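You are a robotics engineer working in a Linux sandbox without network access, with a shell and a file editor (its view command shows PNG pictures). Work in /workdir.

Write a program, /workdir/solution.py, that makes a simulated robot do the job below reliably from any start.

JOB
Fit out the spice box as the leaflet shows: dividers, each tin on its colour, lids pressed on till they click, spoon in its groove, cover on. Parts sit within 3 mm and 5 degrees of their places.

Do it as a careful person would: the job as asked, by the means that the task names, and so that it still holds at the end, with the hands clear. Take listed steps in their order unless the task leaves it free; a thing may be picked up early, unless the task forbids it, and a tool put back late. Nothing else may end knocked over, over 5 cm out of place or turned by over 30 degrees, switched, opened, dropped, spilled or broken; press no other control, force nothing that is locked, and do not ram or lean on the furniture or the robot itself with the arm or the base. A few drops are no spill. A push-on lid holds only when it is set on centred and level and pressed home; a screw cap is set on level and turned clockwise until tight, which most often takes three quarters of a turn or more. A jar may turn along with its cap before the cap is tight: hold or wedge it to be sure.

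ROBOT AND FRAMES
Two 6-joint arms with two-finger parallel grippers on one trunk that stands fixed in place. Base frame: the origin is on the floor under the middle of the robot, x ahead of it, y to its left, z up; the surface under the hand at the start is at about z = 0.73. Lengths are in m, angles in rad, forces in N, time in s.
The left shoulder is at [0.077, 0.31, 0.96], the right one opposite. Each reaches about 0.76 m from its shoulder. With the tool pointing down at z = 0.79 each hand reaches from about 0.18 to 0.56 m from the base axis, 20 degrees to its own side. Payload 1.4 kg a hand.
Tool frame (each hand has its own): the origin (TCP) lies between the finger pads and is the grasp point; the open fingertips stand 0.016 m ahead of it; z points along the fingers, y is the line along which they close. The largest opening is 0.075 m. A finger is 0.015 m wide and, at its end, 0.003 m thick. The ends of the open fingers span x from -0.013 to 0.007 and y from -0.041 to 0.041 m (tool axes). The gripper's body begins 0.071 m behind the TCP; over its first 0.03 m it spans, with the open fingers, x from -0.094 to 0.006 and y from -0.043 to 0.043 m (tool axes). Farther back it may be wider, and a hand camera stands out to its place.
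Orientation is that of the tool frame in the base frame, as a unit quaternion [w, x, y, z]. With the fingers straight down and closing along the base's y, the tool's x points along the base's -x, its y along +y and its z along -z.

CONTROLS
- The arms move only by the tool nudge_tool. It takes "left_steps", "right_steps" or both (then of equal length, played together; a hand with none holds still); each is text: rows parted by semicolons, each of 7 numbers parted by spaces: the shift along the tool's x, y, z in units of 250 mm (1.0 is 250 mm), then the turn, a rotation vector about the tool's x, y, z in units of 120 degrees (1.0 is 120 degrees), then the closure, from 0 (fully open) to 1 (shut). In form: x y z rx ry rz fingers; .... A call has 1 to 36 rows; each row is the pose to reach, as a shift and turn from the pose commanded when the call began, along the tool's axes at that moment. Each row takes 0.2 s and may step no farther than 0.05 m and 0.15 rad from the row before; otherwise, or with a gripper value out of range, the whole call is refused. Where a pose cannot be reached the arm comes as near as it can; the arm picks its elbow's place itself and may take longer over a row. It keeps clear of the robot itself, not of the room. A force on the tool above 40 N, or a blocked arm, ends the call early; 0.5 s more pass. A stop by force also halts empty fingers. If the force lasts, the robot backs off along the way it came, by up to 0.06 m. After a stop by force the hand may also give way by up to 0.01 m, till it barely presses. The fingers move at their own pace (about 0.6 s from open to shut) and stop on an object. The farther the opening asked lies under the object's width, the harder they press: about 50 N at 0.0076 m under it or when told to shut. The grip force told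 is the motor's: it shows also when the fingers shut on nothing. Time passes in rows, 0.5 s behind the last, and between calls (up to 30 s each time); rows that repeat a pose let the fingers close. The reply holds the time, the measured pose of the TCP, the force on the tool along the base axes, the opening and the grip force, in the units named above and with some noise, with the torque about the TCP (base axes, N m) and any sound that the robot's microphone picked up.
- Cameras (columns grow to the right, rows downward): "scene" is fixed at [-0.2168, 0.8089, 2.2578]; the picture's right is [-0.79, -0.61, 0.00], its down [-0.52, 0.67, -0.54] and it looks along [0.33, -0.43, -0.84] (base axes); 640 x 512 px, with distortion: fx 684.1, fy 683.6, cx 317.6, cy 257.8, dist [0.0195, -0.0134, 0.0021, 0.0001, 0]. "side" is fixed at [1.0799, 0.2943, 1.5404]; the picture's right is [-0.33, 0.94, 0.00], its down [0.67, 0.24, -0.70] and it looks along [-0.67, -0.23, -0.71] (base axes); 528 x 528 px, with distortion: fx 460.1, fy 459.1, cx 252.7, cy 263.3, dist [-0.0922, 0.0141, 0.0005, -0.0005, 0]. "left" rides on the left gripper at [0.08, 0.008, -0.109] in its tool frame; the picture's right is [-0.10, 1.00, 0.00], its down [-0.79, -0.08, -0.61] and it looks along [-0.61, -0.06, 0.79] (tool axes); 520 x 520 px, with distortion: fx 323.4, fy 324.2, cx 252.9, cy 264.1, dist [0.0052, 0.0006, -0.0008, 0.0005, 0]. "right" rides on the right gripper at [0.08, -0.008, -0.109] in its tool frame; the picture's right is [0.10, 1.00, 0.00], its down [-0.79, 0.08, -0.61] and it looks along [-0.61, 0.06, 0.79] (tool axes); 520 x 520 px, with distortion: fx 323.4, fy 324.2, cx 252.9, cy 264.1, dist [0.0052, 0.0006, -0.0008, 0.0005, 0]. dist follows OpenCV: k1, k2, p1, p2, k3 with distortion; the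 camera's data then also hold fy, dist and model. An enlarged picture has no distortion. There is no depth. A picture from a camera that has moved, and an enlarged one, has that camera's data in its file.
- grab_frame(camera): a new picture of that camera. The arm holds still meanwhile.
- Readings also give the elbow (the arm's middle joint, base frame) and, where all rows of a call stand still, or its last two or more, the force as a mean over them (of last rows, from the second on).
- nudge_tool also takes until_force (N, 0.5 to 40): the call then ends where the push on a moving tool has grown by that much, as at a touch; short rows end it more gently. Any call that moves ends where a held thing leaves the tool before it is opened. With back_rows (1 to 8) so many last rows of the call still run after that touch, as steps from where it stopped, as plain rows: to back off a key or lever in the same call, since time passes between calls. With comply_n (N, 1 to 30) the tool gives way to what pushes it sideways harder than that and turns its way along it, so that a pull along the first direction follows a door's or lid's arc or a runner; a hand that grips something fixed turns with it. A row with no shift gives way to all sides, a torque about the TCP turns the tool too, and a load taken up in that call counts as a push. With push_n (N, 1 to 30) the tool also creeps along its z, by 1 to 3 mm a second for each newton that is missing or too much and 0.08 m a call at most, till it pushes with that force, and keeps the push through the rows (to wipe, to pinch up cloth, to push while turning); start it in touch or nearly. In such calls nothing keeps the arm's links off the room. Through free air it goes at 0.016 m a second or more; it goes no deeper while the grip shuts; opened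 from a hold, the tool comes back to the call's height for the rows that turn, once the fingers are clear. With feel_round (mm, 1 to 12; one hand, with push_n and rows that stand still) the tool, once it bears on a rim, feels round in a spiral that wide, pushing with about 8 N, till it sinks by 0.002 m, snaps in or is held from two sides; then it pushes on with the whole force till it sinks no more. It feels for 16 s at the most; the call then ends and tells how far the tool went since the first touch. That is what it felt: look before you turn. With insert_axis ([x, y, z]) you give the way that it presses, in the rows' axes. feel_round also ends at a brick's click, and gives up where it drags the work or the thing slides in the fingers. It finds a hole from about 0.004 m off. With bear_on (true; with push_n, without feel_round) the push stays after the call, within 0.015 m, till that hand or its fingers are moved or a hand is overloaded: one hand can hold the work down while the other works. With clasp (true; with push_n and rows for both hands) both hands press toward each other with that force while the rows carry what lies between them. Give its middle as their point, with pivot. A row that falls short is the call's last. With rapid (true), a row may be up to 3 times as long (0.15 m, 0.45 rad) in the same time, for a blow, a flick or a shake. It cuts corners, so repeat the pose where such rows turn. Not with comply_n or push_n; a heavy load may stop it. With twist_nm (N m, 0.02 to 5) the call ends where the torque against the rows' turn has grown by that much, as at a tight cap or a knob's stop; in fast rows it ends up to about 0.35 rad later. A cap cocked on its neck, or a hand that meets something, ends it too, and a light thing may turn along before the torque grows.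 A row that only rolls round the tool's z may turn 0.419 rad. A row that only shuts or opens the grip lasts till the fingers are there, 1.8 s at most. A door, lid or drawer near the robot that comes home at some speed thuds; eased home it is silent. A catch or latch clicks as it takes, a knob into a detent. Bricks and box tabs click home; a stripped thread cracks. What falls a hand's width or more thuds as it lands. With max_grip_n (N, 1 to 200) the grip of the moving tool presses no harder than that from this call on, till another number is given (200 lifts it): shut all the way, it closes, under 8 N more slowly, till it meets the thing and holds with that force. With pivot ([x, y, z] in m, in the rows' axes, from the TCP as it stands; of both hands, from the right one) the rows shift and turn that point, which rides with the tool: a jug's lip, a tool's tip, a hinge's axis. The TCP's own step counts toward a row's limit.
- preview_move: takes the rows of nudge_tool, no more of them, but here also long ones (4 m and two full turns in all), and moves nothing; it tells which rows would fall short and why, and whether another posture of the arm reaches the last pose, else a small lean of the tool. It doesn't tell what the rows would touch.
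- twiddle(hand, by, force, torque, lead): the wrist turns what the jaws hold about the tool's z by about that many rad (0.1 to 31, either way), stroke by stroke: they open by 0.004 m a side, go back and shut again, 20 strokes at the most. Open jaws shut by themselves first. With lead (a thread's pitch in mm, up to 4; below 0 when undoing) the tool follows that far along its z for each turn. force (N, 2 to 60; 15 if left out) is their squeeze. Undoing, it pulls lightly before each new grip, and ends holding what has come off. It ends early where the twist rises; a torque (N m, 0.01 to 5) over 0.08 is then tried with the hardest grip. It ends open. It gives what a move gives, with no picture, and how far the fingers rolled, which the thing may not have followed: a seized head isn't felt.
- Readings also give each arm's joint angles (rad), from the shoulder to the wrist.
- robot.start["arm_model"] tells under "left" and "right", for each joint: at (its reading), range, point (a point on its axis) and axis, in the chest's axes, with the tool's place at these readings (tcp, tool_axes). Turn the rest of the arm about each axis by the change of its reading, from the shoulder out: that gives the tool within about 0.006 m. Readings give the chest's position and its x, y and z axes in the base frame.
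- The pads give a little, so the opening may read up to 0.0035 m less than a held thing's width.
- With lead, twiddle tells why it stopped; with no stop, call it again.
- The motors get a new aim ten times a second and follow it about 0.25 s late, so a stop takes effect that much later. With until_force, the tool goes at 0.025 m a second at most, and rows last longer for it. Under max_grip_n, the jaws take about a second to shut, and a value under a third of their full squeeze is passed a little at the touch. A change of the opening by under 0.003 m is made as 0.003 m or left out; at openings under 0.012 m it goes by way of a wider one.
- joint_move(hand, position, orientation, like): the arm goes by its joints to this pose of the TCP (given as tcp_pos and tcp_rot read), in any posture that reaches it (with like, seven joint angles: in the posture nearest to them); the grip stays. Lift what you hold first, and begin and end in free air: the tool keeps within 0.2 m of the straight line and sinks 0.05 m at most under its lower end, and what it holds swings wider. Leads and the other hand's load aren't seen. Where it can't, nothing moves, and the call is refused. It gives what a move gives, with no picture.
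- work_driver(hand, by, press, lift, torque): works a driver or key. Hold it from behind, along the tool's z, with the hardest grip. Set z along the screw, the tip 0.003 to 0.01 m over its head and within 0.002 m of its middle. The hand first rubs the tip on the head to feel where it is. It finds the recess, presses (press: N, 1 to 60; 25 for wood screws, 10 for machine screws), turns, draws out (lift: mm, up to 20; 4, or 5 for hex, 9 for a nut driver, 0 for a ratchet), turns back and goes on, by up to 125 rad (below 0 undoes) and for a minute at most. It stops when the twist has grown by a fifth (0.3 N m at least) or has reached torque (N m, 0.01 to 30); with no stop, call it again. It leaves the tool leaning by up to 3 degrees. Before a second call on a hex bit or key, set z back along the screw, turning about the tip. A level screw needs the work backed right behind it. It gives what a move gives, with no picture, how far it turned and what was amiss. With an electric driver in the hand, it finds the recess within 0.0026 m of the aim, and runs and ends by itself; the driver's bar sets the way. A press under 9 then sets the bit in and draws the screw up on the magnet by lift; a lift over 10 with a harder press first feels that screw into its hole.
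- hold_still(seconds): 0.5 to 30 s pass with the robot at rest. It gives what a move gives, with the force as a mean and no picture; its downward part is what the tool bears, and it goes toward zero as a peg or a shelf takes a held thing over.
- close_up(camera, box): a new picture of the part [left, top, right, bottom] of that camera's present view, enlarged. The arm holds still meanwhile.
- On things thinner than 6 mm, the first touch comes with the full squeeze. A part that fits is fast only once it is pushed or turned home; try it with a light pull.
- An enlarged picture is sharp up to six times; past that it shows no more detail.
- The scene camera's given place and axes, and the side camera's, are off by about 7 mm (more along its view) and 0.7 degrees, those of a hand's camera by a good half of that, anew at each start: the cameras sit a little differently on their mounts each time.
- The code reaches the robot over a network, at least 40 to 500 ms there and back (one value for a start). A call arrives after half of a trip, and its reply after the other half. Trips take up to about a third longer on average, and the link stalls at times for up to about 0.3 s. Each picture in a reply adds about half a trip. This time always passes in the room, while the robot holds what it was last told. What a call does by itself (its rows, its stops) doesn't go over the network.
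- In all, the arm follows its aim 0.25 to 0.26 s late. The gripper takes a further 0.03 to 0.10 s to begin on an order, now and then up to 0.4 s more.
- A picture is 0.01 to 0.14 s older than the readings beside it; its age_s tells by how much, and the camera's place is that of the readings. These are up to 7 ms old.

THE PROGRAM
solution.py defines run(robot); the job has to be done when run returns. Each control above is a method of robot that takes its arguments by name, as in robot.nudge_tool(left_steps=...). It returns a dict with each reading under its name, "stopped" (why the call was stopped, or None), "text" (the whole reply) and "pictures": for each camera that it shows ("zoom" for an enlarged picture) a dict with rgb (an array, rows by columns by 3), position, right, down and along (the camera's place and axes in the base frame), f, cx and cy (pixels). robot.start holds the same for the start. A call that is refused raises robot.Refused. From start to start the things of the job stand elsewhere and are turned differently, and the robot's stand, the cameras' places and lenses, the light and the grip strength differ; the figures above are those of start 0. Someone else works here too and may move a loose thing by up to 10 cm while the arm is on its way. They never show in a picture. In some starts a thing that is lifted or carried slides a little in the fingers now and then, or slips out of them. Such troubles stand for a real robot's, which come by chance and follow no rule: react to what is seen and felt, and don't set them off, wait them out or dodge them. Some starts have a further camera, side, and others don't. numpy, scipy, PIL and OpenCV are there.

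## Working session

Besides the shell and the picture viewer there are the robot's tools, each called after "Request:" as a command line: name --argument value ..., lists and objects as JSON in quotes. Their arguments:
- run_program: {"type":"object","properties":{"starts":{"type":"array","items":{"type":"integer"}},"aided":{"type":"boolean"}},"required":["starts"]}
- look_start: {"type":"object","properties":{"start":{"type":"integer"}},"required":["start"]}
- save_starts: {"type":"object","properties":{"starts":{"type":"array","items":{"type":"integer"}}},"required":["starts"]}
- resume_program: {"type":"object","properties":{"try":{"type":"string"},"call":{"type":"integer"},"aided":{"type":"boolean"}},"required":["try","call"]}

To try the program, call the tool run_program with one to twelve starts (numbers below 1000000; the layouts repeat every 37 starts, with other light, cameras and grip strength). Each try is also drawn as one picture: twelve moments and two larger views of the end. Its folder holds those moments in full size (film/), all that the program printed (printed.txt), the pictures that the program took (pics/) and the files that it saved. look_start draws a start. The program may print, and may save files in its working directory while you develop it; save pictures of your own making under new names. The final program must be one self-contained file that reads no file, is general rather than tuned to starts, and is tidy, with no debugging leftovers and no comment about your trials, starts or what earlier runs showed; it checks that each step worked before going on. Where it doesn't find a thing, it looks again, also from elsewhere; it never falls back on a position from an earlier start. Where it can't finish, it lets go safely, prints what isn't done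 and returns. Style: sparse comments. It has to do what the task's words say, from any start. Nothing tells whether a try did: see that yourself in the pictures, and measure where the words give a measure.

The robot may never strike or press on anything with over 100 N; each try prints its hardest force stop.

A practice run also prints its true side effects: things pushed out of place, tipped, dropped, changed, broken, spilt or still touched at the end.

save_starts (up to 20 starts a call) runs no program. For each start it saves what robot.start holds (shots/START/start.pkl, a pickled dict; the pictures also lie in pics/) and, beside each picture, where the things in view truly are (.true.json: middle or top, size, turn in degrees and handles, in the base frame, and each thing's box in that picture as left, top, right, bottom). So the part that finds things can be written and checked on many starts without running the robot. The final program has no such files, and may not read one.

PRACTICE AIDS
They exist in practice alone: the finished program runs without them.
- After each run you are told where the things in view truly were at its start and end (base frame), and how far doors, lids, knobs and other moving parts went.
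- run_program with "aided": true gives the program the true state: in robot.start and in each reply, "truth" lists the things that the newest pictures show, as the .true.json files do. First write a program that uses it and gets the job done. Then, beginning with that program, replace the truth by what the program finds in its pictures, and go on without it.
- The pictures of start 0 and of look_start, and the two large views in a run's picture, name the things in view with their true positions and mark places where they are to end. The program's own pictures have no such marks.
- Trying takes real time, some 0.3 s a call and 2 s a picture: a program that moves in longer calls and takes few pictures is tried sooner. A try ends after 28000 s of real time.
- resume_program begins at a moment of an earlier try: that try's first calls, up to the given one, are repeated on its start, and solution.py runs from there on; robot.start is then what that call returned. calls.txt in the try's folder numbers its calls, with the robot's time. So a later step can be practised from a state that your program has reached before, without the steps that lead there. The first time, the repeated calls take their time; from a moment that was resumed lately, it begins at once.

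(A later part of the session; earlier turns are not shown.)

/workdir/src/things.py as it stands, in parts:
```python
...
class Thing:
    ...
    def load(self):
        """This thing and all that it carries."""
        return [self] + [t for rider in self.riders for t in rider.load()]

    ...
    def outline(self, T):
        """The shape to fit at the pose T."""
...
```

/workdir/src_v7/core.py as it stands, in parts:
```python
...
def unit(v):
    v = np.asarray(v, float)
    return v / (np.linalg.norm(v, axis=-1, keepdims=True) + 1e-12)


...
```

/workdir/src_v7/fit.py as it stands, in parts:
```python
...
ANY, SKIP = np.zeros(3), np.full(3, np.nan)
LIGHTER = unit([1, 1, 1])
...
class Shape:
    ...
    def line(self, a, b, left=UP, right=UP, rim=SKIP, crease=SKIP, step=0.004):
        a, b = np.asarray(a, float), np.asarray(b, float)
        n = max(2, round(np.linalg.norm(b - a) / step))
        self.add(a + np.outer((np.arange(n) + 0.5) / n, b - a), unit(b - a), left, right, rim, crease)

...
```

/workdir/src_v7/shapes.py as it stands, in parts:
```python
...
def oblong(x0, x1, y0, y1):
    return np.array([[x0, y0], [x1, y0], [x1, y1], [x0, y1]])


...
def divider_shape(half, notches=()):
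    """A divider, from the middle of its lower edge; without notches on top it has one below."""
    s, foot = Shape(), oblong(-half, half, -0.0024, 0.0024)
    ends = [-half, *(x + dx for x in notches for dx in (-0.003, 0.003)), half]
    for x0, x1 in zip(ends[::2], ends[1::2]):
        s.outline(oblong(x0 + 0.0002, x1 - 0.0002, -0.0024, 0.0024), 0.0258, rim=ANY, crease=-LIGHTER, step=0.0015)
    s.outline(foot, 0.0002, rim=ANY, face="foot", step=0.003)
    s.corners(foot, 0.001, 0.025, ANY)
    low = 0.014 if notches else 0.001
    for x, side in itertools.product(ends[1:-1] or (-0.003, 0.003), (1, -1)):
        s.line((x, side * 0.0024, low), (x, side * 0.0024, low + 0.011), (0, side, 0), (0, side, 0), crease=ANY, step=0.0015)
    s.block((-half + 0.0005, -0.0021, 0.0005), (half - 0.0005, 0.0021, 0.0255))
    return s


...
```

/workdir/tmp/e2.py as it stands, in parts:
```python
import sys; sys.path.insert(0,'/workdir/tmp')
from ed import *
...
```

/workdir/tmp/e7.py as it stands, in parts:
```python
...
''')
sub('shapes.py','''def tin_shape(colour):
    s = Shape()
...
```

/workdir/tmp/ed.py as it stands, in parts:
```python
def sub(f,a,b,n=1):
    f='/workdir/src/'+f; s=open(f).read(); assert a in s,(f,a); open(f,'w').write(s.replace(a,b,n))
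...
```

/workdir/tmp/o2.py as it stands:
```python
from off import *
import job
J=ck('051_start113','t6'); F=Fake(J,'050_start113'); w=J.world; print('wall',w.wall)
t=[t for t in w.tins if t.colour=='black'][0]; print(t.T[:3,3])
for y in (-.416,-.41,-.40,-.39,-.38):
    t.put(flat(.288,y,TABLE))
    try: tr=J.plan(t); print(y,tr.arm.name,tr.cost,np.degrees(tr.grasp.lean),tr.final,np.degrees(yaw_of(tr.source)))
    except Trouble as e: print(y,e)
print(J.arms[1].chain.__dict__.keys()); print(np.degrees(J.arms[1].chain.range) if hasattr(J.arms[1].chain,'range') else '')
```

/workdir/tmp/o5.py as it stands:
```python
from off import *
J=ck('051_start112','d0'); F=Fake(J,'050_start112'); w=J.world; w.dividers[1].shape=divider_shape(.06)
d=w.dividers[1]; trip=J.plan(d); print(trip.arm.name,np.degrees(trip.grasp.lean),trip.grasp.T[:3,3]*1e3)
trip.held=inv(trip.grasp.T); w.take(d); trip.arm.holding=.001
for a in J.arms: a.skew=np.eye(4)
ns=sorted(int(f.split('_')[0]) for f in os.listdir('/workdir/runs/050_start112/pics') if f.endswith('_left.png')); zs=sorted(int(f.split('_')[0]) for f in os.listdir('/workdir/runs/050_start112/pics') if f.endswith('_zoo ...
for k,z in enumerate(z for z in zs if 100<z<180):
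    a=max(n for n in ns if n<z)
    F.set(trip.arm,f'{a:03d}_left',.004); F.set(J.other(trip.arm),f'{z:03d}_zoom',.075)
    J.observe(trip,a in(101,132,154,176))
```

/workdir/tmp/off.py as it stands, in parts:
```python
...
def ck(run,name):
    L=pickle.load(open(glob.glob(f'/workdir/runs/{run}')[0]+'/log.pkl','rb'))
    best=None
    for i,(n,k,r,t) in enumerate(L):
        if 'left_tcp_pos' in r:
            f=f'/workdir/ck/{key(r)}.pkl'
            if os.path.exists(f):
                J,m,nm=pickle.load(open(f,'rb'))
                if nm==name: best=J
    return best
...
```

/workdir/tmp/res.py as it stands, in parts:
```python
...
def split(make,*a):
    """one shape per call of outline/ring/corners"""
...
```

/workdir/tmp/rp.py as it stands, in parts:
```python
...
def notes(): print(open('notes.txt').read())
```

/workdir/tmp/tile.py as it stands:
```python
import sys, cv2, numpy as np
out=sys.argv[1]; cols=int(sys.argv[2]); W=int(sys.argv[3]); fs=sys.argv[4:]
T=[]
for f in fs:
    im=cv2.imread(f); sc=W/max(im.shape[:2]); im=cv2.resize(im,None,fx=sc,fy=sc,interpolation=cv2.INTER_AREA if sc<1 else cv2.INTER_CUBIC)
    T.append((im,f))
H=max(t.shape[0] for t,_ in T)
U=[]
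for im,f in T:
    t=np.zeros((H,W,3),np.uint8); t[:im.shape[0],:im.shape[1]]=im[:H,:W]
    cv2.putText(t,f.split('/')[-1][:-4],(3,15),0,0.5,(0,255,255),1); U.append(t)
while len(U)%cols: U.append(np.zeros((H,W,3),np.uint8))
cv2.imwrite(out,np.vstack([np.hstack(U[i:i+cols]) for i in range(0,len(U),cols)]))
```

```bash
cd /workdir && sed -i "s/                if nm==name: best=J/                if nm==name: best=J; J.world.__dict__.setdefault('edge',J.world.__dict__.get('wall'))/" tmp/off.py && sed -i 's/w\.wall/w.edge/g' tmp/o2.py && ./py tmp/o5.py 2>&1 | cut -c1-150; cat tmp/o2.py; ./py tmp/o2.py | tail -20
```

```text
left 0.0 [12.   0.  19.7]
  obs 1.5 -0.5 52.3 0.1 -0.8 0.3 | 0.77/126 -0.4 -0.1 2.1 0.1 -0.4 -0.0 | 0.90/654 1.2 -0.1 0.4 -0.1 0.1 -0.1 0.84/729 2.1 -2.6 0.2 -0.1 -0.1 0.5 | F 
  obs 3.1 0.1 32.2 0.2 -2.9 -0.2 | 0.71/92 0.0 -0.0 1.5 0.1 -3.0 -0.0 | 0.76/585 -0.0 0.1 -0.0 -0.0 -0.1 0.1 0.90/614 -0.5 -1.3 -0.5 0.0 -0.0 0.1 | F 
  obs 1.7 5.7 27.9 1.4 -0.2 0.1 | 0.70/85 0.0 0.1 1.5 -0.0 -2.7 -0.2 | 0.81/511 -0.3 -0.0 -0.1 -0.0 -0.0 -0.1 0.87/638 1.6 0.1 -0.7 -0.1 -0.2 -0.0 | F
  obs 2.2 2.7 24.7 1.6 -4.6 -0.1 | 0.82/105 0.3 -0.1 -0.6 0.0 -6.9 0.0 | 0.80/490 -0.1 0.2 -0.2 -0.0 -0.1 0.0 0.89/638 0.6 -0.8 -0.1 -0.0 -0.1 0.1 | F
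  obs 1.3 -0.6 20.9 1.3 -6.1 -0.2 | 0.75/95 0.7 0.1 -0.7 0.0 -7.7 0.0 | 0.78/472 -0.1 0.2 -0.1 0.0 -0.1 0.0 0.86/573 -0.7 -0.2 0.9 -0.0 0.1 0.1 | F -1
  obs -1.2 -0.3 14.2 0.4 -5.1 -0.2 | 0.72/72 0.4 0.2 -4.6 0.0 -10.3 -0.1 | 0.78/423 -0.1 -0.0 -0.1 -0.0 -0.1 -0.0 0.82/562 -0.6 0.4 -1.5 0.1 0.1 0.0 |
  obs -1.0 -0.1 14.0 0.5 -5.4 -0.2 | 0.66/65 0.7 0.2 -4.7 0.1 -11.4 -0.1 | 0.77/412 -0.1 0.0 -0.1 -0.0 -0.0 -0.0 0.82/564 0.4 0.1 -0.8 -0.0 -0.0 -0.0 
  obs -0.9 0.2 13.5 1.0 -6.0 -0.2 | 0.65/62 0.7 0.2 -4.8 0.1 -12.3 -0.1 | 0.77/411 -0.0 0.1 -0.2 -0.0 -0.1 -0.0 0.82/560 -0.1 -0.4 -0.4 0.0 -0.1 0.1 |
  obs -0.6 -0.1 44.1 0.6 -8.6 -0.1 | 0.47/71 1.4 0.3 -5.4 0.1 -14.7 -0.2 | 0.75/626 -0.1 0.3 -0.1 -0.0 -0.0 0.0 0.84/646 -0.4 -0.8 2.7 -0.1 0.0 -0.0 |
  obs 1.5 1.1 26.4 0.6 -5.2 0.5 | 0.88/88 4.8 -0.1 -10.3 0.1 -17.0 -0.1 | 0.82/616 0.5 0.3 0.1 -0.2 0.0 -0.1 0.77/433 -0.7 -0.5 -0.4 -0.0 -0.1 0.1 | F
  obs -0.7 -0.7 13.4 0.3 -3.8 -0.2 | 0.95/84 4.3 -0.1 -10.3 0.1 -16.4 -0.1 | 0.73/350 0.1 -0.0 0.0 0.0 -0.0 -0.0 0.80/562 -0.3 0.0 0.9 0.0 0.1 0.0 | F
  obs -0.4 0.6 8.4 0.7 -3.9 -0.2 | 0.93/82 4.6 0.0 -10.4 0.1 -17.1 -0.1 | 0.72/313 -0.1 0.1 0.1 0.1 -0.1 -0.0 0.79/539 0.0 0.2 -1.6 0.4 -0.1 0.0 | F -
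  obs -1.5 0.6 9.1 0.9 -1.4 -0.3 | 0.80/70 4.3 0.1 -10.4 0.1 -17.0 -0.2 | 0.68/289 -0.1 0.0 0.0 0.1 -0.1 -0.0 0.80/548 -0.1 -0.7 -1.7 0.2 -0.0 0.1 | F
  obs -1.6 0.6 9.0 1.0 -1.4 -0.4 | 0.89/78 5.1 0.1 -10.6 0.1 -18.5 -0.2 | 0.77/296 -0.1 -0.0 -0.1 0.0 -0.0 0.0 0.82/567 -0.2 0.2 -0.2 -0.2 -0.0 -0.0 |
  obs -3.4 -1.6 48.4 -0.5 -1.0 -0.1 | 0.60/57 5.1 0.1 -10.7 0.1 -18.5 -0.2 | 0.79/522 0.0 -0.1 -0.0 -0.1 0.1 0.1 0.87/659 0.6 1.5 3.0 -0.5 0.1 -0.2 | 
  obs 0.9 0.0 29.3 0.3 -0.8 -0.0 | 0.69/59 9.1 0.0 -13.6 0.1 -19.6 -0.2 | 0.86/610 -0.7 -0.0 -0.2 -0.3 -0.0 0.0 0.76/381 0.4 -0.2 -0.2 -0.1 0.1 -0.0 |
  obs 2.4 2.2 18.9 0.7 -1.3 0.0 | 1.00/86 9.2 -0.1 -13.6 0.1 -20.0 -0.3 | 0.74/336 0.3 -0.4 0.0 -0.0 -0.0 -0.1 0.82/570 -0.4 -1.1 -0.1 0.0 0.0 0.1 | F
  obs 1.8 0.9 9.6 0.6 -0.2 -0.3 | 0.99/85 8.7 -0.1 -13.6 0.1 -19.2 -0.3 | 0.76/304 0.4 -0.2 -0.0 -0.0 -0.0 0.0 0.81/526 -0.2 0.1 -0.1 0.0 -0.0 -0.0 | 
  obs 1.9 1.1 8.6 1.3 -0.4 -0.5 | 1.00/86 8.7 -0.1 -13.6 0.1 -19.3 -0.3 | 0.79/305 -0.1 0.0 -0.1 -0.0 -0.0 -0.0 0.81/526 0.3 -0.8 -1.6 0.0 -0.1 0.1 | 
  obs 2.3 1.0 8.1 1.2 -1.1 -0.5 | 1.00/86 8.9 -0.1 -13.7 0.1 -19.8 -0.3 | 0.77/297 -0.0 -0.0 -0.1 -0.0 -0.0 -0.0 0.81/521 0.1 -0.6 -0.7 -0.0 -0.1 0.1 
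  obs -7.3 -6.4 40.6 -0.3 -0.3 0.1 | 0.90/84 8.9 -0.2 -13.7 0.1 -19.8 -0.3 | 0.79/454 0.1 0.0 0.1 0.0 -0.0 -0.0 0.88/665 -0.0 2.6 3.7 0.2 0.2 -0.3 | F
  obs 15.0 10.6 23.0 3.7 -2.1 0.1 | 0.81/71 9.0 -0.1 -15.3 0.1 -19.4 -0.4 | 0.88/636 -0.5 -0.8 -1.0 -0.3 -0.2 0.0 0.79/378 0.4 0.8 -0.1 0.1 -0.1 -0.0 
from off import *
import job
J=ck('051_start113','t6'); F=Fake(J,'050_start113'); w=J.world; print('wall',w.edge)
t=[t for t in w.tins if t.colour=='black'][0]; print(t.T[:3,3])
for y in (-.416,-.41,-.40,-.39,-.38):
    t.put(flat(.288,y,TABLE))
    try: tr=J.plan(t); print(y,tr.arm.name,tr.cost,np.degrees(tr.grasp.lean),tr.final,np.degrees(yaw_of(tr.source)))
    except Trouble as e: print(y,e)
print(J.arms[1].chain.__dict__.keys()); print(np.degrees(J.arms[1].chain.range) if hasattr(J.arms[1].chain,'range') else '')
wall -0.4279999999999995
[ 0.2 -0.3  0.7]
-0.416 right 2.4518831551070868 45.0 False -90.00000000000001
-0.41 right 2.1869229381832325 40.00000000000001 False -90.00000000000001
-0.4 right 1.6372597874962431 40.00000000000001 False -90.00000000000001
-0.39 right 0.7178570460788102 29.999999999999993 False 90.0
-0.38 right 1.3912045359755785 29.999999999999993 True -90.00000000000001
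dict_keys(['at', 'range', 'point', 'axis', 'tip', 'base', 'wrist'])
[[-148.  173.]
 [ -88.  118.]
 [   2.  175.]
 [ -88.   88.]
 [   2.  178.]
 [-118.  118.]]
```

```bash
cd /workdir && cat > tmp/e3.py <<'E'
import sys; sys.path.insert(0,'/workdir/tmp')
from ed import *
sub('shapes.py','''        s.outline(oblong(x0 + 0.0002, x1 - 0.0002, -0.0024, 0.0024), 0.0258, rim=ANY, crease=-LIGHTER, step=0.0015)
''','''        top = np.insert(oblong(x0 + 0.0002, x1 - 0.0002, -0.0024, 0.0024), 2, 0.0258, 1)
        for a, b, step in zip(top, np.roll(top, -1, 0), (0.0015, 0.0004) * 2):
            s.line(a, b, UP, unit(np.cross(b - a, UP)), ANY, -LIGHTER, step)
''')
E
python3 tmp/e3.py; rm -f tmp/off/d*.png; ./py tmp/o5.py 2>&1 | cut -c1-100; ls tmp/off
```

```text
left 0.0 [12.   0.  19.7]
  obs 1.5 -0.5 52.3 0.1 -0.8 0.3 | 0.74/136 -0.4 -0.1 2.1 0.1 -0.4 -0.0 | 0.90/654 1.2 -0.1 0.4 -0.1
  obs 2.2 0.0 32.9 0.2 0.9 -0.3 | 0.69/105 -0.9 -0.1 2.2 0.1 0.7 -0.1 | 0.76/585 -0.0 0.1 -0.0 -0.0 
  obs 1.4 5.7 28.3 1.5 0.9 0.1 | 0.72/100 -0.4 0.2 1.8 0.1 -1.6 -0.2 | 0.81/508 -0.3 -0.0 -0.2 -0.0 
  obs 2.1 2.8 26.8 1.7 -1.1 -0.4 | 0.59/84 0.1 0.1 1.5 0.1 -3.4 -0.2 | 0.80/490 -0.1 0.2 -0.2 -0.0 -
  obs 1.1 -0.4 22.9 1.3 -3.3 -0.5 | 0.69/101 0.4 0.2 1.2 0.0 -4.9 -0.3 | 0.78/470 -0.1 0.2 -0.1 -0.0
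  obs -4.6 -0.6 5.8 0.4 2.9 -0.5 | 0.88/122 -2.3 -0.2 -13.3 0.1 -2.3 -0.5 | 0.79/425 -0.1 -0.0 -0.1 
  obs -5.5 -0.5 6.0 0.5 5.1 -0.6 | 0.86/105 -2.9 -0.2 -13.2 0.1 -0.9 -0.6 | 0.77/412 -0.1 0.0 -0.1 -
  obs -5.6 -0.0 5.6 1.0 5.4 -0.6 | 0.75/91 -3.1 -0.1 -13.2 0.1 -0.9 -0.6 | 0.77/412 -0.0 0.1 -0.2 -0
  obs -5.7 -0.4 36.5 0.6 4.5 -0.5 | 0.46/97 -2.8 -0.0 -13.4 0.1 -1.6 -0.7 | 0.73/608 -0.1 0.3 -0.1 -
  obs -2.3 0.7 20.9 0.5 5.4 0.0 | 0.78/97 2.1 -0.4 -16.4 0.1 -6.4 -0.6 | 0.82/616 0.5 0.3 0.1 -0.2 0
  obs -4.8 -0.9 8.0 0.3 6.8 -0.7 | 0.92/90 1.4 -0.3 -16.4 0.1 -5.8 -0.6 | 0.73/350 0.1 -0.0 0.0 0.0 
  obs -5.8 0.4 3.6 0.7 8.0 -0.7 | 0.82/83 0.4 -0.2 -16.3 0.1 -5.2 -0.7 | 0.72/313 -0.1 0.1 0.1 0.1 -
  obs -5.6 0.4 3.7 0.8 8.6 -0.8 | 0.79/77 1.8 -0.2 -16.7 0.1 -7.0 -0.7 | 0.68/289 -0.1 0.0 0.0 0.1 -
  obs -5.5 0.4 3.4 1.0 8.4 -0.9 | 0.86/84 3.1 -0.2 -17.0 0.1 -8.7 -0.7 | 0.77/296 -0.1 -0.0 -0.1 0.0
  obs -6.9 -2.0 42.7 -0.6 7.9 -0.7 | 0.66/77 3.6 -0.2 -17.2 0.1 -9.6 -0.8 | 0.79/518 0.0 -0.0 -0.0 -
  obs -1.9 -0.3 25.4 0.3 6.9 -0.5 | 0.83/80 7.7 -0.3 -18.1 0.1 -12.0 -0.7 | 0.86/610 -0.7 -0.0 -0.2 
  obs -2.3 2.0 15.8 0.6 9.0 -0.4 | 0.91/90 5.8 -0.3 -18.0 0.1 -9.8 -0.8 | 0.74/337 0.3 -0.4 0.0 -0.0
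  obs -2.4 0.7 6.3 0.5 8.9 -0.7 | 0.98/94 5.8 -0.4 -18.1 0.1 -10.0 -0.8 | 0.76/304 0.4 -0.2 -0.0 -0.
  obs -2.5 1.0 5.4 1.3 9.1 -0.8 | 0.96/92 5.5 -0.3 -18.2 0.1 -9.8 -0.8 | 0.79/305 -0.1 0.0 -0.1 -0.0
  obs -2.7 1.0 5.0 1.2 9.2 -0.9 | 0.98/94 5.1 -0.3 -18.2 0.1 -9.5 -0.8 | 0.77/297 -0.0 -0.0 -0.1 -0.
  obs -10.1 -6.8 36.3 -0.4 6.6 -0.4 | 0.89/101 7.7 -0.5 -18.7 0.1 -13.0 -0.8 | 0.78/448 0.1 0.0 0.1 
  obs 12.2 10.6 16.8 3.6 4.1 -0.2 | 0.91/95 8.1 -0.5 -22.0 0.2 -13.2 -0.9 | 0.88/636 -0.5 -0.8 -1.0 
d0102.png
d0105.png
d0109.png
d0112.png
d0116.png
d0119.png
d0122.png
d0126.png
d0130.png
d0134.png
d0137.png
d0140.png
d0144.png
d0147.png
d0151.png
d0155.png
d0158.png
d0161.png
d0165.png
d0168.png
d0173.png
d0177.png
rec.pkl
```

```bash
cd /workdir && ./py tmp/tile.py tmp/t.png 2 1000 tmp/off/d0102.png tmp/off/d0109.png tmp/off/d0112.png tmp/off/d0116.png tmp/off/d0119.png tmp/off/d0122.png tmp/off/d0130.png tmp/off/d0134.png
```

```text
(no output)
```

View /workdir/tmp/t.png

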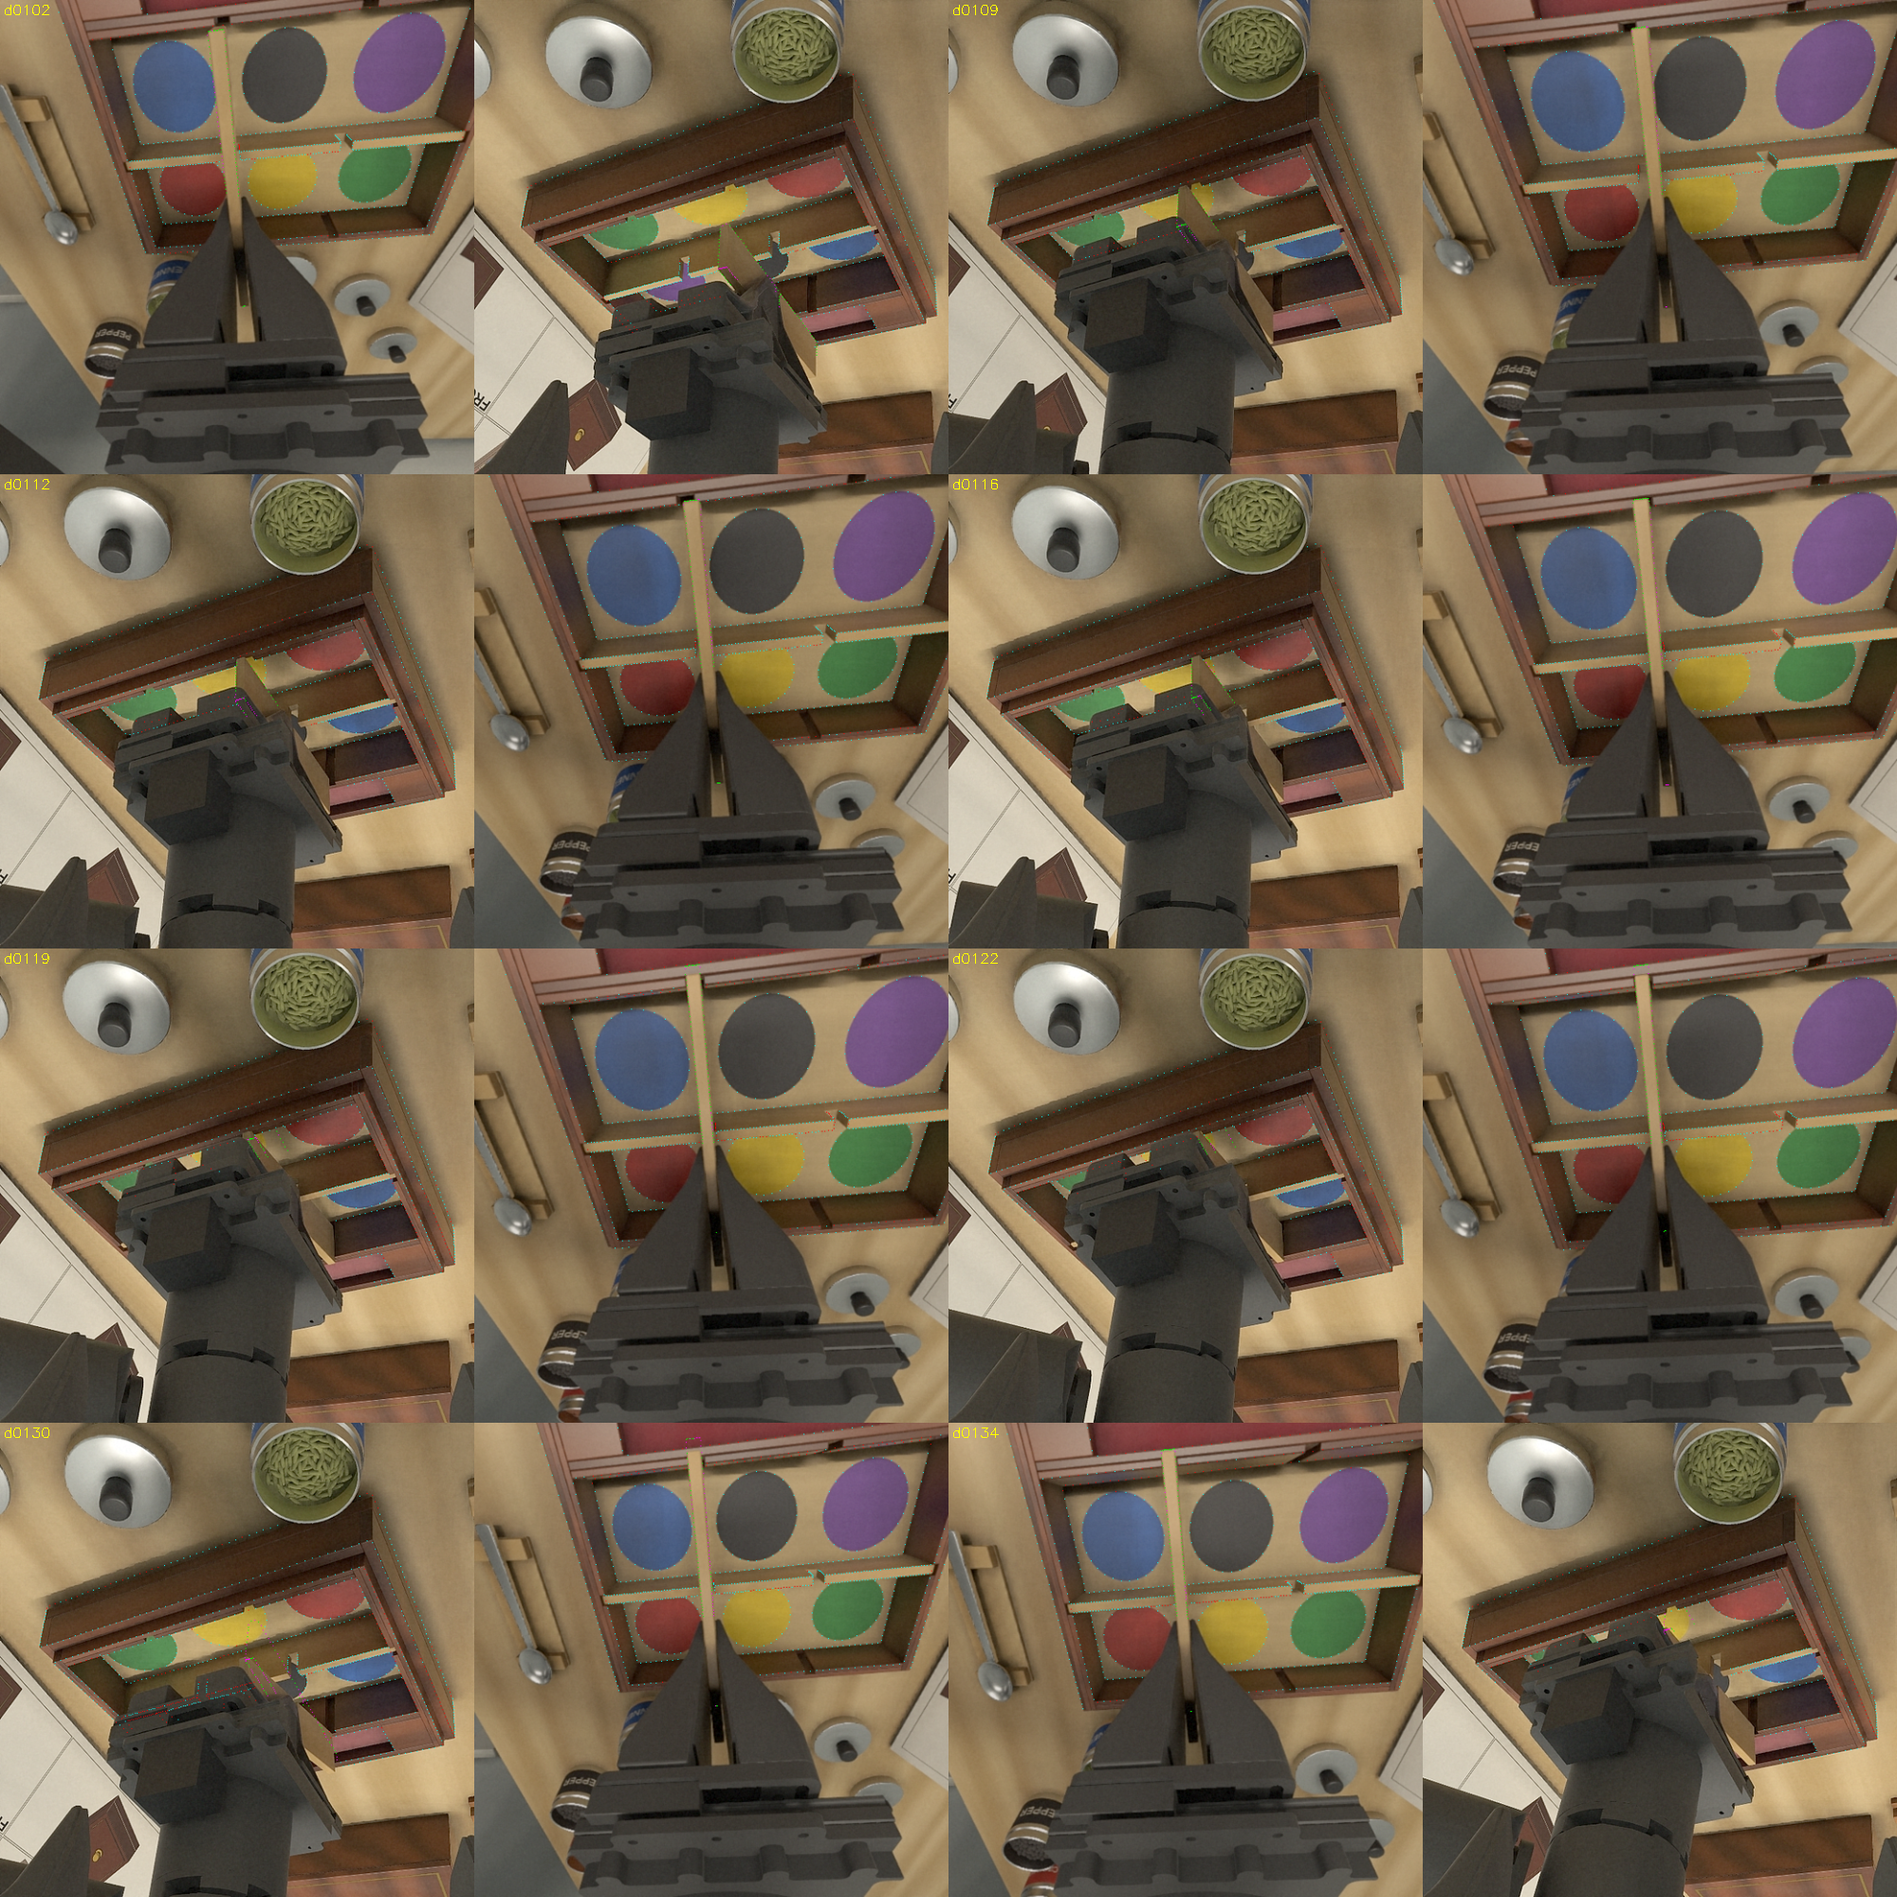

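```bash
cd /workdir && cat > tmp/sd.py <<'E'
import glob,sys,re,numpy as np
for d in sorted(sum([glob.glob(f'/workdir/runs/{r}*') for r in sys.argv[1:]],[])):
    try: L=open(d+'/notes.txt').read().split('\n')
    except: continue
    on=False; out=[]
    for l in L:
        if l and not l.startswith(' ') and not l.startswith(('TROUBLE','SHORT')):
            on=l.startswith(('short div','long div')); half=60 if l.startswith('short') else 90
            if on: out.append('\n   '+l[0]+l.split()[2][0])
        elif on and l.startswith(('  obs')):
            w=l.replace('|',' ').split(); z,p=float(w[3]),float(w[5]); e=half*np.radians(p)
            out.append('(%s,%s %.0f/%.0f %s h%s,%s,%s)'%(w[1],w[2],z-e,z+e,w[7].split('/')[0][1:],w[8],w[10],w[12]))
        elif on and l.startswith(('TROUBLE')): out.append(l[:50])
    print(d[-12:],*out)
E
./py tmp/sd.py 051 048 | cut -c1-330
```

```text
/048_start59 
   ll TROUBLE the rack is not where it was c 47 
   ll (-1.1,-2.7 51/50 .78 h-0.2,1.1,-0.2) (1.0,0.5 32/33 .90 h-0.4,1.0,-0.0) (-1.1,2.4 28/28 .90 h-0.4,0.8,-0.1) (-1.1,2.5 28/28 .90 h-0.3,0.8,-0.2) (0.5,-0.2 21/21 .90 h-0.3,0.8,-0.4) (0.5,-0.4 9/10 .84 h-0.2,0.7,-0.4) (0.2,-0.0 -0/-0 .81 h-0.1,0.7,-0.4) 
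   sl (-1.9,-4.2 52/52 .84 h-1.0,0.7,-0.4) (1.6,-1.1 34/34 .87 h-0.9,0.7,-0.3) (-0.5,0.2 21/22 .90 h-0.9,0.7,-0.4) (-0.3,0.3 12/12 .91 h-0.9,0.6,-0.4) (-0.4,0.4 1/1 .90 h-0.9,0.7,-0.4) (-0.1,0.3 -0/0 .96 h-0.7,0.7,-0.3) 
   sl (-0.2,-1.8 52/51 .93 h-1.0,0.4,-0.4) (-0.1,-0.0 32/32 .89 h-0.9,0.4,-0.4) (2.6,-1.6 28/26 .89 h-0.8,0.2,-1.0) (2.1,-0.7 28/24 .93 h-0.7,0.1,-1.5) (0.4,0.2 22/19 .91 h-0.6,0.1,-1.5) (0.1,0.1 10/10 .93 h-0.7,0.1,-1.5) (-0.7,0.3 2/-0 .77 h-0.5,-1.0,-2.7) (-0.4,0.2 0/2 .95 h-0.6,-1.6,-1.9)
/048_start61 
   ll (-1.2,1.0 53/54 .91 h1.0,1.3,-0.0) (2.4,0.4 32/33 .91 h1.1,1.1,-0.0) (0.3,0.2 21/22 .90 h1.0,1.1,0.0) (0.3,-0.2 10/10 .84 h1.0,1.2,-0.0) (0.2,-0.2 0/-0 .84 h0.9,1.1,-0.0) 
   sl (2.3,-1.5 53/53 .68 h0.8,0.7,-0.1) (0.1,-1.7 33/33 .73 h0.9,0.3,-0.1) (2.5,-2.6 28/28 .69 h0.7,0.7,0.3) (3.8,-1.7 28/26 .68 h0.7,0.6,0.2) (2.1,0.6 28/23 .64 h0.4,0.6,0.1) (-0.6,0.2 22/18 .70 h0.3,0.6,0.2) (0.2,-0.5 9/9 .79 h0.3,0.7,0.2) (-0.7,-0.2 -0/0 .86 h0.2,0.8,0.2) 
   sl (0.0,-0.1 53/52 .67 h-0.5,1.6,-0.1) (-0.4,-1.6 33/33 .73 h-0.1,1.5,-0.1) (0.3,0.2 21/22 .77 h-0.5,1.6,-0.2) (-0.3,0.1 11/11 .86 h-0.4,1.5,-0.2) (0.3,-0.3 -0/0 .94 h-0.4,1.5,-0.1)
/048_start63 
   ll (-2.1,-1.9 53/51 .88 h1.0,1.2,-0.3) (0.6,0.7 34/34 .81 h1.1,1.2,-0.4) (-0.2,0.4 21/22 .87 h1.1,1.1,-0.3) (-0.3,-0.4 12/12 .85 h1.1,1.1,-0.3) (-0.2,-0.4 2/2 .91 h1.1,1.1,-0.3) (0.1,0.4 0/-0 .93 h1.1,1.1,-0.3) 
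   sl (-1.1,-1.6 55/54 .70 h-0.3,1.7,-0.2) (1.4,-0.1 34/34 .72 h-0.3,1.5,-0.3) (2.1,0.2 28/27 .76 h-0.4,1.6,-0.3) (1.8,-0.2 28/25 .76 h-0.3,1.5,-0.8) (-0.6,-0.5 22/19 .77 h-0.3,1.5,-0.8) (-0.5,-0.5 11/10 .87 h-0.2,1.5,-1.0) (-0.4,0.3 0/0 .83 h-0.3,1.5,-0.9) 
   sl (-1.5,-2.2 51/52 .71 h-0.0,-0.5,-0.0) (1.1,0.1 33/33 .77 h0.1,-0.5,-0.1) (2.4,-1.3 28/26 .77 h0.0,-0.5,-0.2) (-0.5,-0.1 22/20 .80 h0.1,-0.5,-0.3) (-0.2,-0.4 11/10 .81 h-0.2,-0.5,-0.4) (-0.9,0.0 0/0 .86 h-0.3,-0.5,-0.4)
/048_start66 
   ll (-1.7,-1.6 50/52 .81 h0.0,1.4,-0.1) (1.8,-0.6 32/32 .83 h-0.1,1.4,0.2) (2.7,2.2 28/19 .81 h0.3,1.7,-1.7) (1.8,0.3 28/13 .80 h0.7,2.3,-4.0) (-0.2,-0.2 22/16 .81 h0.8,2.2,-4.1) (-0.3,-0.3 10/7 .90 h0.8,2.1,-4.1) (-0.5,-0.3 -1/0 .90 h0.8,1.9,-4.1) 
   sl (-0.8,-1.0 52/52 .83 h-0.6,1.9,-0.6) (1.1,0.6 31/32 .86 h-0.3,1.6,-0.6) (0.7,-0.1 22/23 .85 h-0.3,1.7,-0.5) (-0.2,0.2 11/12 .92 h-0.2,1.6,-0.6) (-0.3,0.2 1/1 .96 h-0.2,1.7,-0.6) 
   sl (-1.7,-1.0 50/51 .89 h1.4,0.0,-0.4) (2.0,1.7 33/33 .86 h1.7,0.1,-0.6) (-0.5,-0.2 20/21 .91 h1.9,0.2,-0.7) (0.3,-0.3 10/10 .93 h1.9,0.2,-0.8) (-0.6,-0.1 -0/0 .93 h1.9,0.2,-0.8)
/048_start67 
   ll (-1.0,1.7 52/52 .68 h1.7,0.7,-0.1) (0.4,-2.0 34/34 .83 h1.7,0.7,-0.1) (-1.4,-2.2 28/28 .81 h1.7,0.7,-0.1) (-0.5,0.4 21/22 .81 h1.5,0.7,0.5) (-0.3,0.4 10/11 .82 h1.4,0.7,0.5) (0.2,0.3 0/0 .79 h1.4,0.7,0.6) 
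   sl (1.2,1.5 53/53 .80 h-0.7,0.6,-0.4) (0.6,-1.7 34/34 .81 h-0.6,0.6,-0.4) (0.3,0.3 22/23 .86 h-0.6,0.7,-0.3) (-0.1,0.3 13/12 .89 h-0.5,0.5,-0.3) (-0.3,0.1 2/2 .94 h-0.5,0.6,-0.2) (0.2,0.0 -0/0 .96 h-0.6,0.8,0.1) 
   sl (-0.0,-0.4 53/52 .80 h1.6,0.4,-0.7) (1.4,-1.0 34/34 .83 h1.6,0.4,-0.6) (0.5,0.3 22/23 .85 h1.6,0.4,-0.4) (-0.4,0.2 13/13 .89 h1.6,0.4,-0.5) (0.3,-0.1 4/3 .90 h1.8,0.5,-0.5) (0.2,0.0 -0/0 .97 h1.8,0.6,-0.4)
/048_start68 
   ll (-3.8,0.8 51/52 .85 h-0.7,0.7,-0.2) (1.3,0.3 34/33 .86 h-0.6,0.7,-0.3) (2.7,1.8 28/22 .89 h-0.3,1.1,-1.7) (-0.4,-0.0 21/16 .89 h-0.4,1.1,-1.7) (-0.6,-0.2 8/7 .91 h-0.4,1.2,-1.7) (-0.3,-0.1 -0/0 .92 h-0.4,1.1,-1.6) 
   sl (-2.6,-1.5 53/52 .84 h-1.4,1.5,-0.3) (0.3,0.5 33/33 .77 h-1.5,1.6,-0.2) (-1.1,1.6 28/29 .76 h-1.5,1.5,-0.2) (-0.4,0.2 22/23 .80 h-1.7,1.8,0.3) (-0.4,0.0 12/12 .71 h-1.7,1.7,0.2) (-0.5,-0.3 1/1 .93 h-1.6,1.5,0.1) 
   sl (1.7,0.8 51/49 .86 h1.5,-2.9,-0.4) (0.3,0.6 33/33 .87 h1.5,-3.0,-0.4) (0.0,2.4 28/28 .82 h1.4,-3.0,-0.4) (-0.5,2.3 28/28 .82 h1.4,-3.1,-0.6) (-0.7,1.8 28/28 .82 h1.5,-3.1,-0.9) (-0.5,1.1 28/27 .82 h1.6,-3.2,-1.3) (-0.1,0.0 20/20 .85 h1.5,-3.1,-0.8) (-0.2,0.1 9/9 .87 h1.5,-3.2,-0.9) (-0.1,-0.0 0/-0 .90 h1.6,-3.4,-1.3)
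/048_start70 
   ll (-3.6,-0.7 50/50 .87 h-2.0,0.6,0.5) (0.8,0.2 34/33 .84 h-2.0,0.8,0.6) (-0.9,2.4 28/28 .82 h-2.1,0.7,0.7) (-0.4,-0.2 22/21 .87 h-2.0,0.7,0.4) (-0.2,-0.0 11/10 .80 h-1.9,0.8,0.2) (-0.3,-0.2 1/-1 .91 h-1.8,0.7,0.2) 
   sl (-0.2,-2.7 53/53 .88 h0.3,1.5,-0.8) (1.3,-1.8 33/34 .74 h0.4,1.3,-0.7) (0.7,0.4 22/23 .90 h0.3,1.3,-0.6) (-0.2,0.2 12/12 .91 h0.3,1.4,-0.6) (0.2,0.3 2/2 .91 h0.3,1.6,-0.6) (0.4,0.3 -0/0 .93 h0.3,1.6,-0.6) 
   sl (1.2,-0.9 51/50 .86 h-1.0,0.5,-0.1) (1.3,0.7 33/33 .89 h-0.7,0.3,-0.1) (0.3,-1.1 24/28 .86 h-1.2,1.0,1.5) (0.4,0.1 20/23 .88 h-1.2,0.9,1.5) (-0.7,0.1 10/10 .91 h-1.4,0.9,1.6) (-0.5,0.3 -0/0 .92 h-1.2,1.1,1.5)
/048_start72 
   ll (-2.1,-0.9 52/54 .81 h1.5,1.0,-0.2) (1.3,-0.3 33/33 .87 h1.6,1.2,-0.3) (0.4,0.4 22/22 .84 h1.4,0.9,-0.3) (-0.3,-0.6 12/12 .85 h1.5,0.9,-0.3) (-0.3,-0.5 0/1 .94 h1.5,1.0,-0.3) 
   sl (0.2,-2.6 54/53 .74 h0.6,0.7,-0.4) (0.7,-0.7 33/33 .73 h0.6,0.7,-0.4) (3.6,-2.0 28/27 .76 h0.6,0.8,-0.3) (3.0,-2.2 28/25 .78 h0.6,0.8,-0.3) (1.7,0.4 28/23 .77 h0.7,0.6,-0.4) (-0.1,0.2 23/19 .78 h0.7,0.7,-0.5) (-0.0,-0.5 11/10 .80 h0.7,0.6,-0.5) (0.1,-0.6 -0/1 .84 h0.6,0.9,0.1) 
   sl (-0.2,1.7 51/51 .69 h1.3,1.0,-0.2) (-1.2,-2.9 34/34 .75 h1.4,1.1,-0.2) (2.9,-0.2 28/24 .74 h1.4,0.9,-1.4) (2.8,-0.5 28/21 .76 h1.7,0.6,-3.0) (-0.4,0.6 23/20 .78 h1.6,0.7,-3.0) (-0.0,-0.2 12/11 .78 h1.6,0.7,-3.1) (0.3,-0.2 1/1 .80 h1.6,0.7,-3.0)
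/048_start73 
   ll (-2.9,-1.4 52/53 .87 h-0.0,0.8,0.0) (0.4,0.5 34/34 .77 h0.1,0.7,-0.0) (0.2,0.6 23/22 .86 h0.2,0.9,-0.6) (-0.4,0.5 13/12 .95 h0.1,0.9,-0.6) (-0.4,0.6 2/2 .95 h-0.0,1.0,-0.6) (-0.5,0.6 -0/-0 .96 h-0.1,1.0,-0.5) 
   sl (2.1,1.7 53/53 .90 h1.3,0.3,0.4) (-0.0,-0.6 34/35 .88 h1.1,0.5,0.5) (0.0,-3.2 28/28 .90 h1.2,0.4,0.4) (-0.4,0.5 22/22 .88 h1.2,0.4,0.3) (-0.4,0.4 13/12 .86 h1.2,0.4,0.2) (0.2,0.3 2/2 .91 h1.2,0.4,0.1) (0.0,0.3 -0/0 .87 h1.2,0.3,0.1) 
   sl (2.5,-0.6 53/53 .89 h1.6,-2.6,-0.7) (0.9,-0.2 35/34 .89 h1.7,-2.5,-0.8) (-0.0,2.0 28/28 .90 h1.6,-2.5,-0.8) (-0.1,2.6 28/28 .88 h1.7,-2.5,-1.0) (-3.6,-1.5 25/28 .91 h1.6,-2.5,-0.7) (-0.0,-0.1 18/20 .87 h1.6,-2.5,-0.8) (-0.1,-0.1 10/10 .87 h1.6,-2.4,-0.8) (-0.0,-0.1 1/-1 .91 h1.8,-2.7,-1.3)
051_start112 
   ll (-1.0,1.1 54/53 .75 h0.4,1.9,-0.2) (-0.6,-1.3 32/32 .77 h0.5,2.1,-0.1) (2.4,-0.6 28/19 .82 h0.9,2.7,-2.5) (-0.1,-0.1 23/18 .82 h0.9,2.7,-2.6) (-0.5,0.3 10/9 .82 h0.9,2.8,-2.6) (0.1,-0.5 0/0 .84 h0.8,2.7,-2.2) 
   sl (0.6,-0.3 53/52 .77 h-0.5,1.3,0.1) (1.7,0.2 33/34 .65 h-0.9,1.4,0.9) (2.5,-0.0 27/21 .66 h-0.3,0.7,-1.8) (2.0,1.6 29/21 .71 h-0.0,0.3,-3.7) (1.7,2.8 28/23 .67 h-0.0,0.2,-3.8) (1.5,2.5 28/23 .61 h-0.0,0.2,-3.8) (1.7,1.3 27/22 .66 h0.2,0.2,-3.8) (-0.6,-0.4 23/16 .60 h0.5,-0.1,-5.4) (0.1,0.1 8/8 .80 h0.8,-0.0,-5.1) (0.1,-0.2 
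   sl (-1.6,1.1 52/51 .84 h0.2,0.8,-0.4) (2.7,-0.7 35/34 .88 h0.1,0.9,-0.3) (-0.3,0.6 22/22 .90 h0.1,1.0,-0.4) (0.2,0.7 13/12 .91 h0.1,1.0,-0.4) (0.2,0.6 2/2 .97 h0.1,1.0,-0.5) (0.1,0.2 -0/-0 .99 h0.1,1.1,-0.5)
051_start113 
   ll (-6.9,-2.1 50/52 .90 h-0.6,2.0,0.7) (1.0,1.9 32/32 .88 h-0.7,1.8,0.8) (-0.9,1.3 28/28 .88 h-0.6,1.7,0.7) (-0.6,-0.5 21/20 .90 h-0.6,1.6,0.6) (-0.5,-0.4 10/9 .79 h-0.6,1.5,0.6) (-0.5,-0.4 -0/-0 .78 h-0.4,1.5,0.4) 
   sl (-1.8,-2.2 53/54 .88 h-1.1,0.3,-0.4) (2.8,-0.1 32/32 .87 h-1.0,0.3,-0.4) (-0.8,2.6 27/28 .88 h-0.8,0.3,-0.4) (0.0,-0.5 21/22 .88 h-0.8,0.3,-0.3) (-0.1,0.1 10/10 .90 h-0.7,0.4,-0.3) (-0.3,0.3 -0/0 .92 h-0.8,0.5,-0.3) 
   sl (-1.9,0.5 51/51 .87 h-0.6,-0.8,-0.5) (1.9,0.0 34/34 .84 h-0.5,-0.7,-0.5) (2.7,1.3 28/26 .87 h-0.3,-0.8,-0.9) (2.8,1.1 28/22 .87 h0.0,-1.1,-2.1) (-0.1,-1.1 28/22 .89 h0.4,-1.4,-3.1) (-0.1,-0.3 22/19 .91 h0.4,-1.4,-3.1) (-0.3,0.4 10/10 .91 h0.5,-1.4,-3.1) (-0.5,0.4 -0/0 .92 h0.4,-1.2,-2.8)
051_start117 
   ll (2.6,3.0 55/53 .80 h1.5,1.8,-0.1) (-0.9,-1.2 34/34 .98 h1.4,2.0,0.0) (0.2,-1.2 28/16 .97 h2.1,3.1,-3.5) (-0.4,0.0 22/18 .94 h2.1,3.1,-3.5) (-0.3,-0.0 10/9 .91 h2.0,3.2,-3.4) (-0.2,0.2 1/0 .95 h2.0,3.2,-3.7) (-0.6,0.0 -0/-0 .95 h2.0,3.2,-3.8) 
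   sl (-0.3,0.7 54/53 .82 h-0.2,0.5,-0.5) (0.0,-1.1 33/34 .83 h-0.3,0.3,-0.5) (3.6,0.6 28/27 .84 h-0.2,0.3,-0.6) (2.4,-0.4 28/26 .84 h-0.1,0.3,-0.6) (2.1,-0.2 28/24 .84 h-0.1,0.2,-0.7) (-0.3,0.1 23/20 .82 h-0.1,0.2,-0.6) (0.4,-0.4 11/11 .87 h-0.2,0.3,-0.6) (-0.3,-0.3 1/1 .92 h-0.0,0.3,-0.7) (0.4,-0.4 0/0 .98 h-0.0,0.4,-0.6) 
   sl (0.2,0.7 55/50 .85 h0.3,0.4,-2.5) (0.6,-0.8 33/33 .88 h0.2,0.3,-2.5) (0.8,0.4 22/22 .90 h0.3,0.4,-2.3) (0.5,-0.2 12/12 .92 h0.1,0.6,-2.0) (0.2,-0.2 1/1 .96 h0.2,0.6,-2.2) (0.4,-0.2 0/-0 .99 h0.1,0.7,-2.2)
051_start125 
   ll (1.4,1.2 54/52 .81 h-0.8,0.7,0.5) (-1.3,-2.2 34/35 .85 h-0.7,0.5,0.7) (0.4,-0.8 23/23 .84 h-1.0,0.7,0.8) (0.3,0.1 14/14 .85 h-1.2,0.8,0.9) (0.0,-0.6 4/4 .82 h-1.4,0.8,1.0) (0.1,-0.5 -1/0 .81 h-1.3,0.8,1.0) 
   sl (0.0,-0.4 53/53 .82 h-0.8,-1.7,0.4) (2.0,1.7 35/35 .83 h-0.5,-1.4,0.4) (3.4,0.9 28/27 .87 h-0.6,-1.3,0.5) (3.1,-1.0 28/26 .84 h-0.7,-1.3,0.5) (-0.4,0.2 24/20 .85 h-0.6,-1.4,0.5) (0.2,-0.4 13/12 .87 h-0.8,-1.3,0.4) (-0.5,0.2 3/3 .93 h-0.8,-1.2,0.4) (0.3,0.2 -0/0 .94 h-0.8,-1.0,0.7) 
   sl (-2.5,1.7 52/53 .77 h-1.3,0.8,0.3) (0.9,0.8 35/35 .88 h-1.2,0.7,0.2) (4.5,-0.2 28/26 .87 h-1.4,0.8,0.3) (2.7,0.2 28/24 .85 h-1.4,0.9,0.3) (-0.4,0.5 23/19 .80 h-1.4,0.9,0.3) (0.0,-0.1 11/10 .91 h-1.7,0.8,0.1) (0.2,0.4 1/0 .90 h-1.5,0.9,-0.2)
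```

```bash
cd /workdir && cat > tmp/sd2.py <<'E'
import sys; sys.path.insert(0,'/workdir'); from devkit import *; from job import *
rows=[]
for d in sorted(sum([glob.glob(f'/workdir/runs/{r}*') for r in sys.argv[1:]],[])):
    try: f=open(d+'/rec.pkl','rb')
    except: continue
    R=[]
    while 1:
        try: R.append(pickle.load(f))
        except EOFError: break
    for i,r in enumerate(R[:-2]):
        if r[0]=='obs' and 'divider' in r[2] and r[5][2,3]>.045 and R[i+2][0]=='obs' and .03<R[i+1][5][2,3]<.037:
            S=r[6]@r[4]; base=np.array([.077,.31 if r[3]=='left' else -.31]); out=unit(S[:2,3]-base); tan=np.array([-out[1],out[0]])
            a,b=(S[:2,:2]@R[i+k][5][:2,3] for k in(1,2)); X=R[i+2][5]; half=.09 if 'long' in r[2] else .06
            ent=X[2,3]+half*abs(X[2,0])<.0255
            rows.append([r[3]=='left',ent,a@out*1e3,a@tan*1e3,b@out*1e3,b@tan*1e3,abs(out@S[:2,0]),np.linalg.norm(S[:2,3]-base)])
A=np.array(rows); np.set_printoptions(precision=2)
print(len(A),A[:,1].mean())
for m,n in((A[:,1]==1,'in'),(A[:,1]==0,'out')): print(n,m.sum(),A[m].mean(0),A[m].std(0))
for lo,hi in((0,.5),(.5,.85),(.85,1)):
    m=(A[:,6]>lo)&(A[:,6]<=hi); print(lo,hi,m.sum(),A[m,1].mean(),A[m&(A[:,1]==0)].mean(0),A[m&(A[:,1]==0)].std(0))
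E
./py tmp/sd2.py 04 051
```

```text
182 0.3956043956043956
in 72 [1.   1.   1.1  0.2  0.27 0.2  0.69 0.45] [0.   0.   0.89 1.19 0.54 0.48 0.27 0.04]
out 110 [1.   0.   0.56 0.17 2.15 0.53 0.67 0.45] [0.   0.   3.19 1.36 3.45 1.37 0.29 0.05]
0 0.5 58 0.3448275862068966 [1.   0.   0.83 0.25 2.47 0.4  0.31 0.45] [0.   0.   0.74 1.13 1.21 1.32 0.12 0.04]
0.5 0.85 42 0.47619047619047616 [ 1.    0.    0.92 -0.42  2.44  0.17  0.7   0.44] [0.   0.   1.17 1.68 1.75 1.56 0.13 0.06]
0.85 1 82 0.3902439024390244 [1.   0.   0.19 0.36 1.77 0.78 0.92 0.45] [0.   0.   4.6  1.28 4.84 1.26 0.05 0.05]
```

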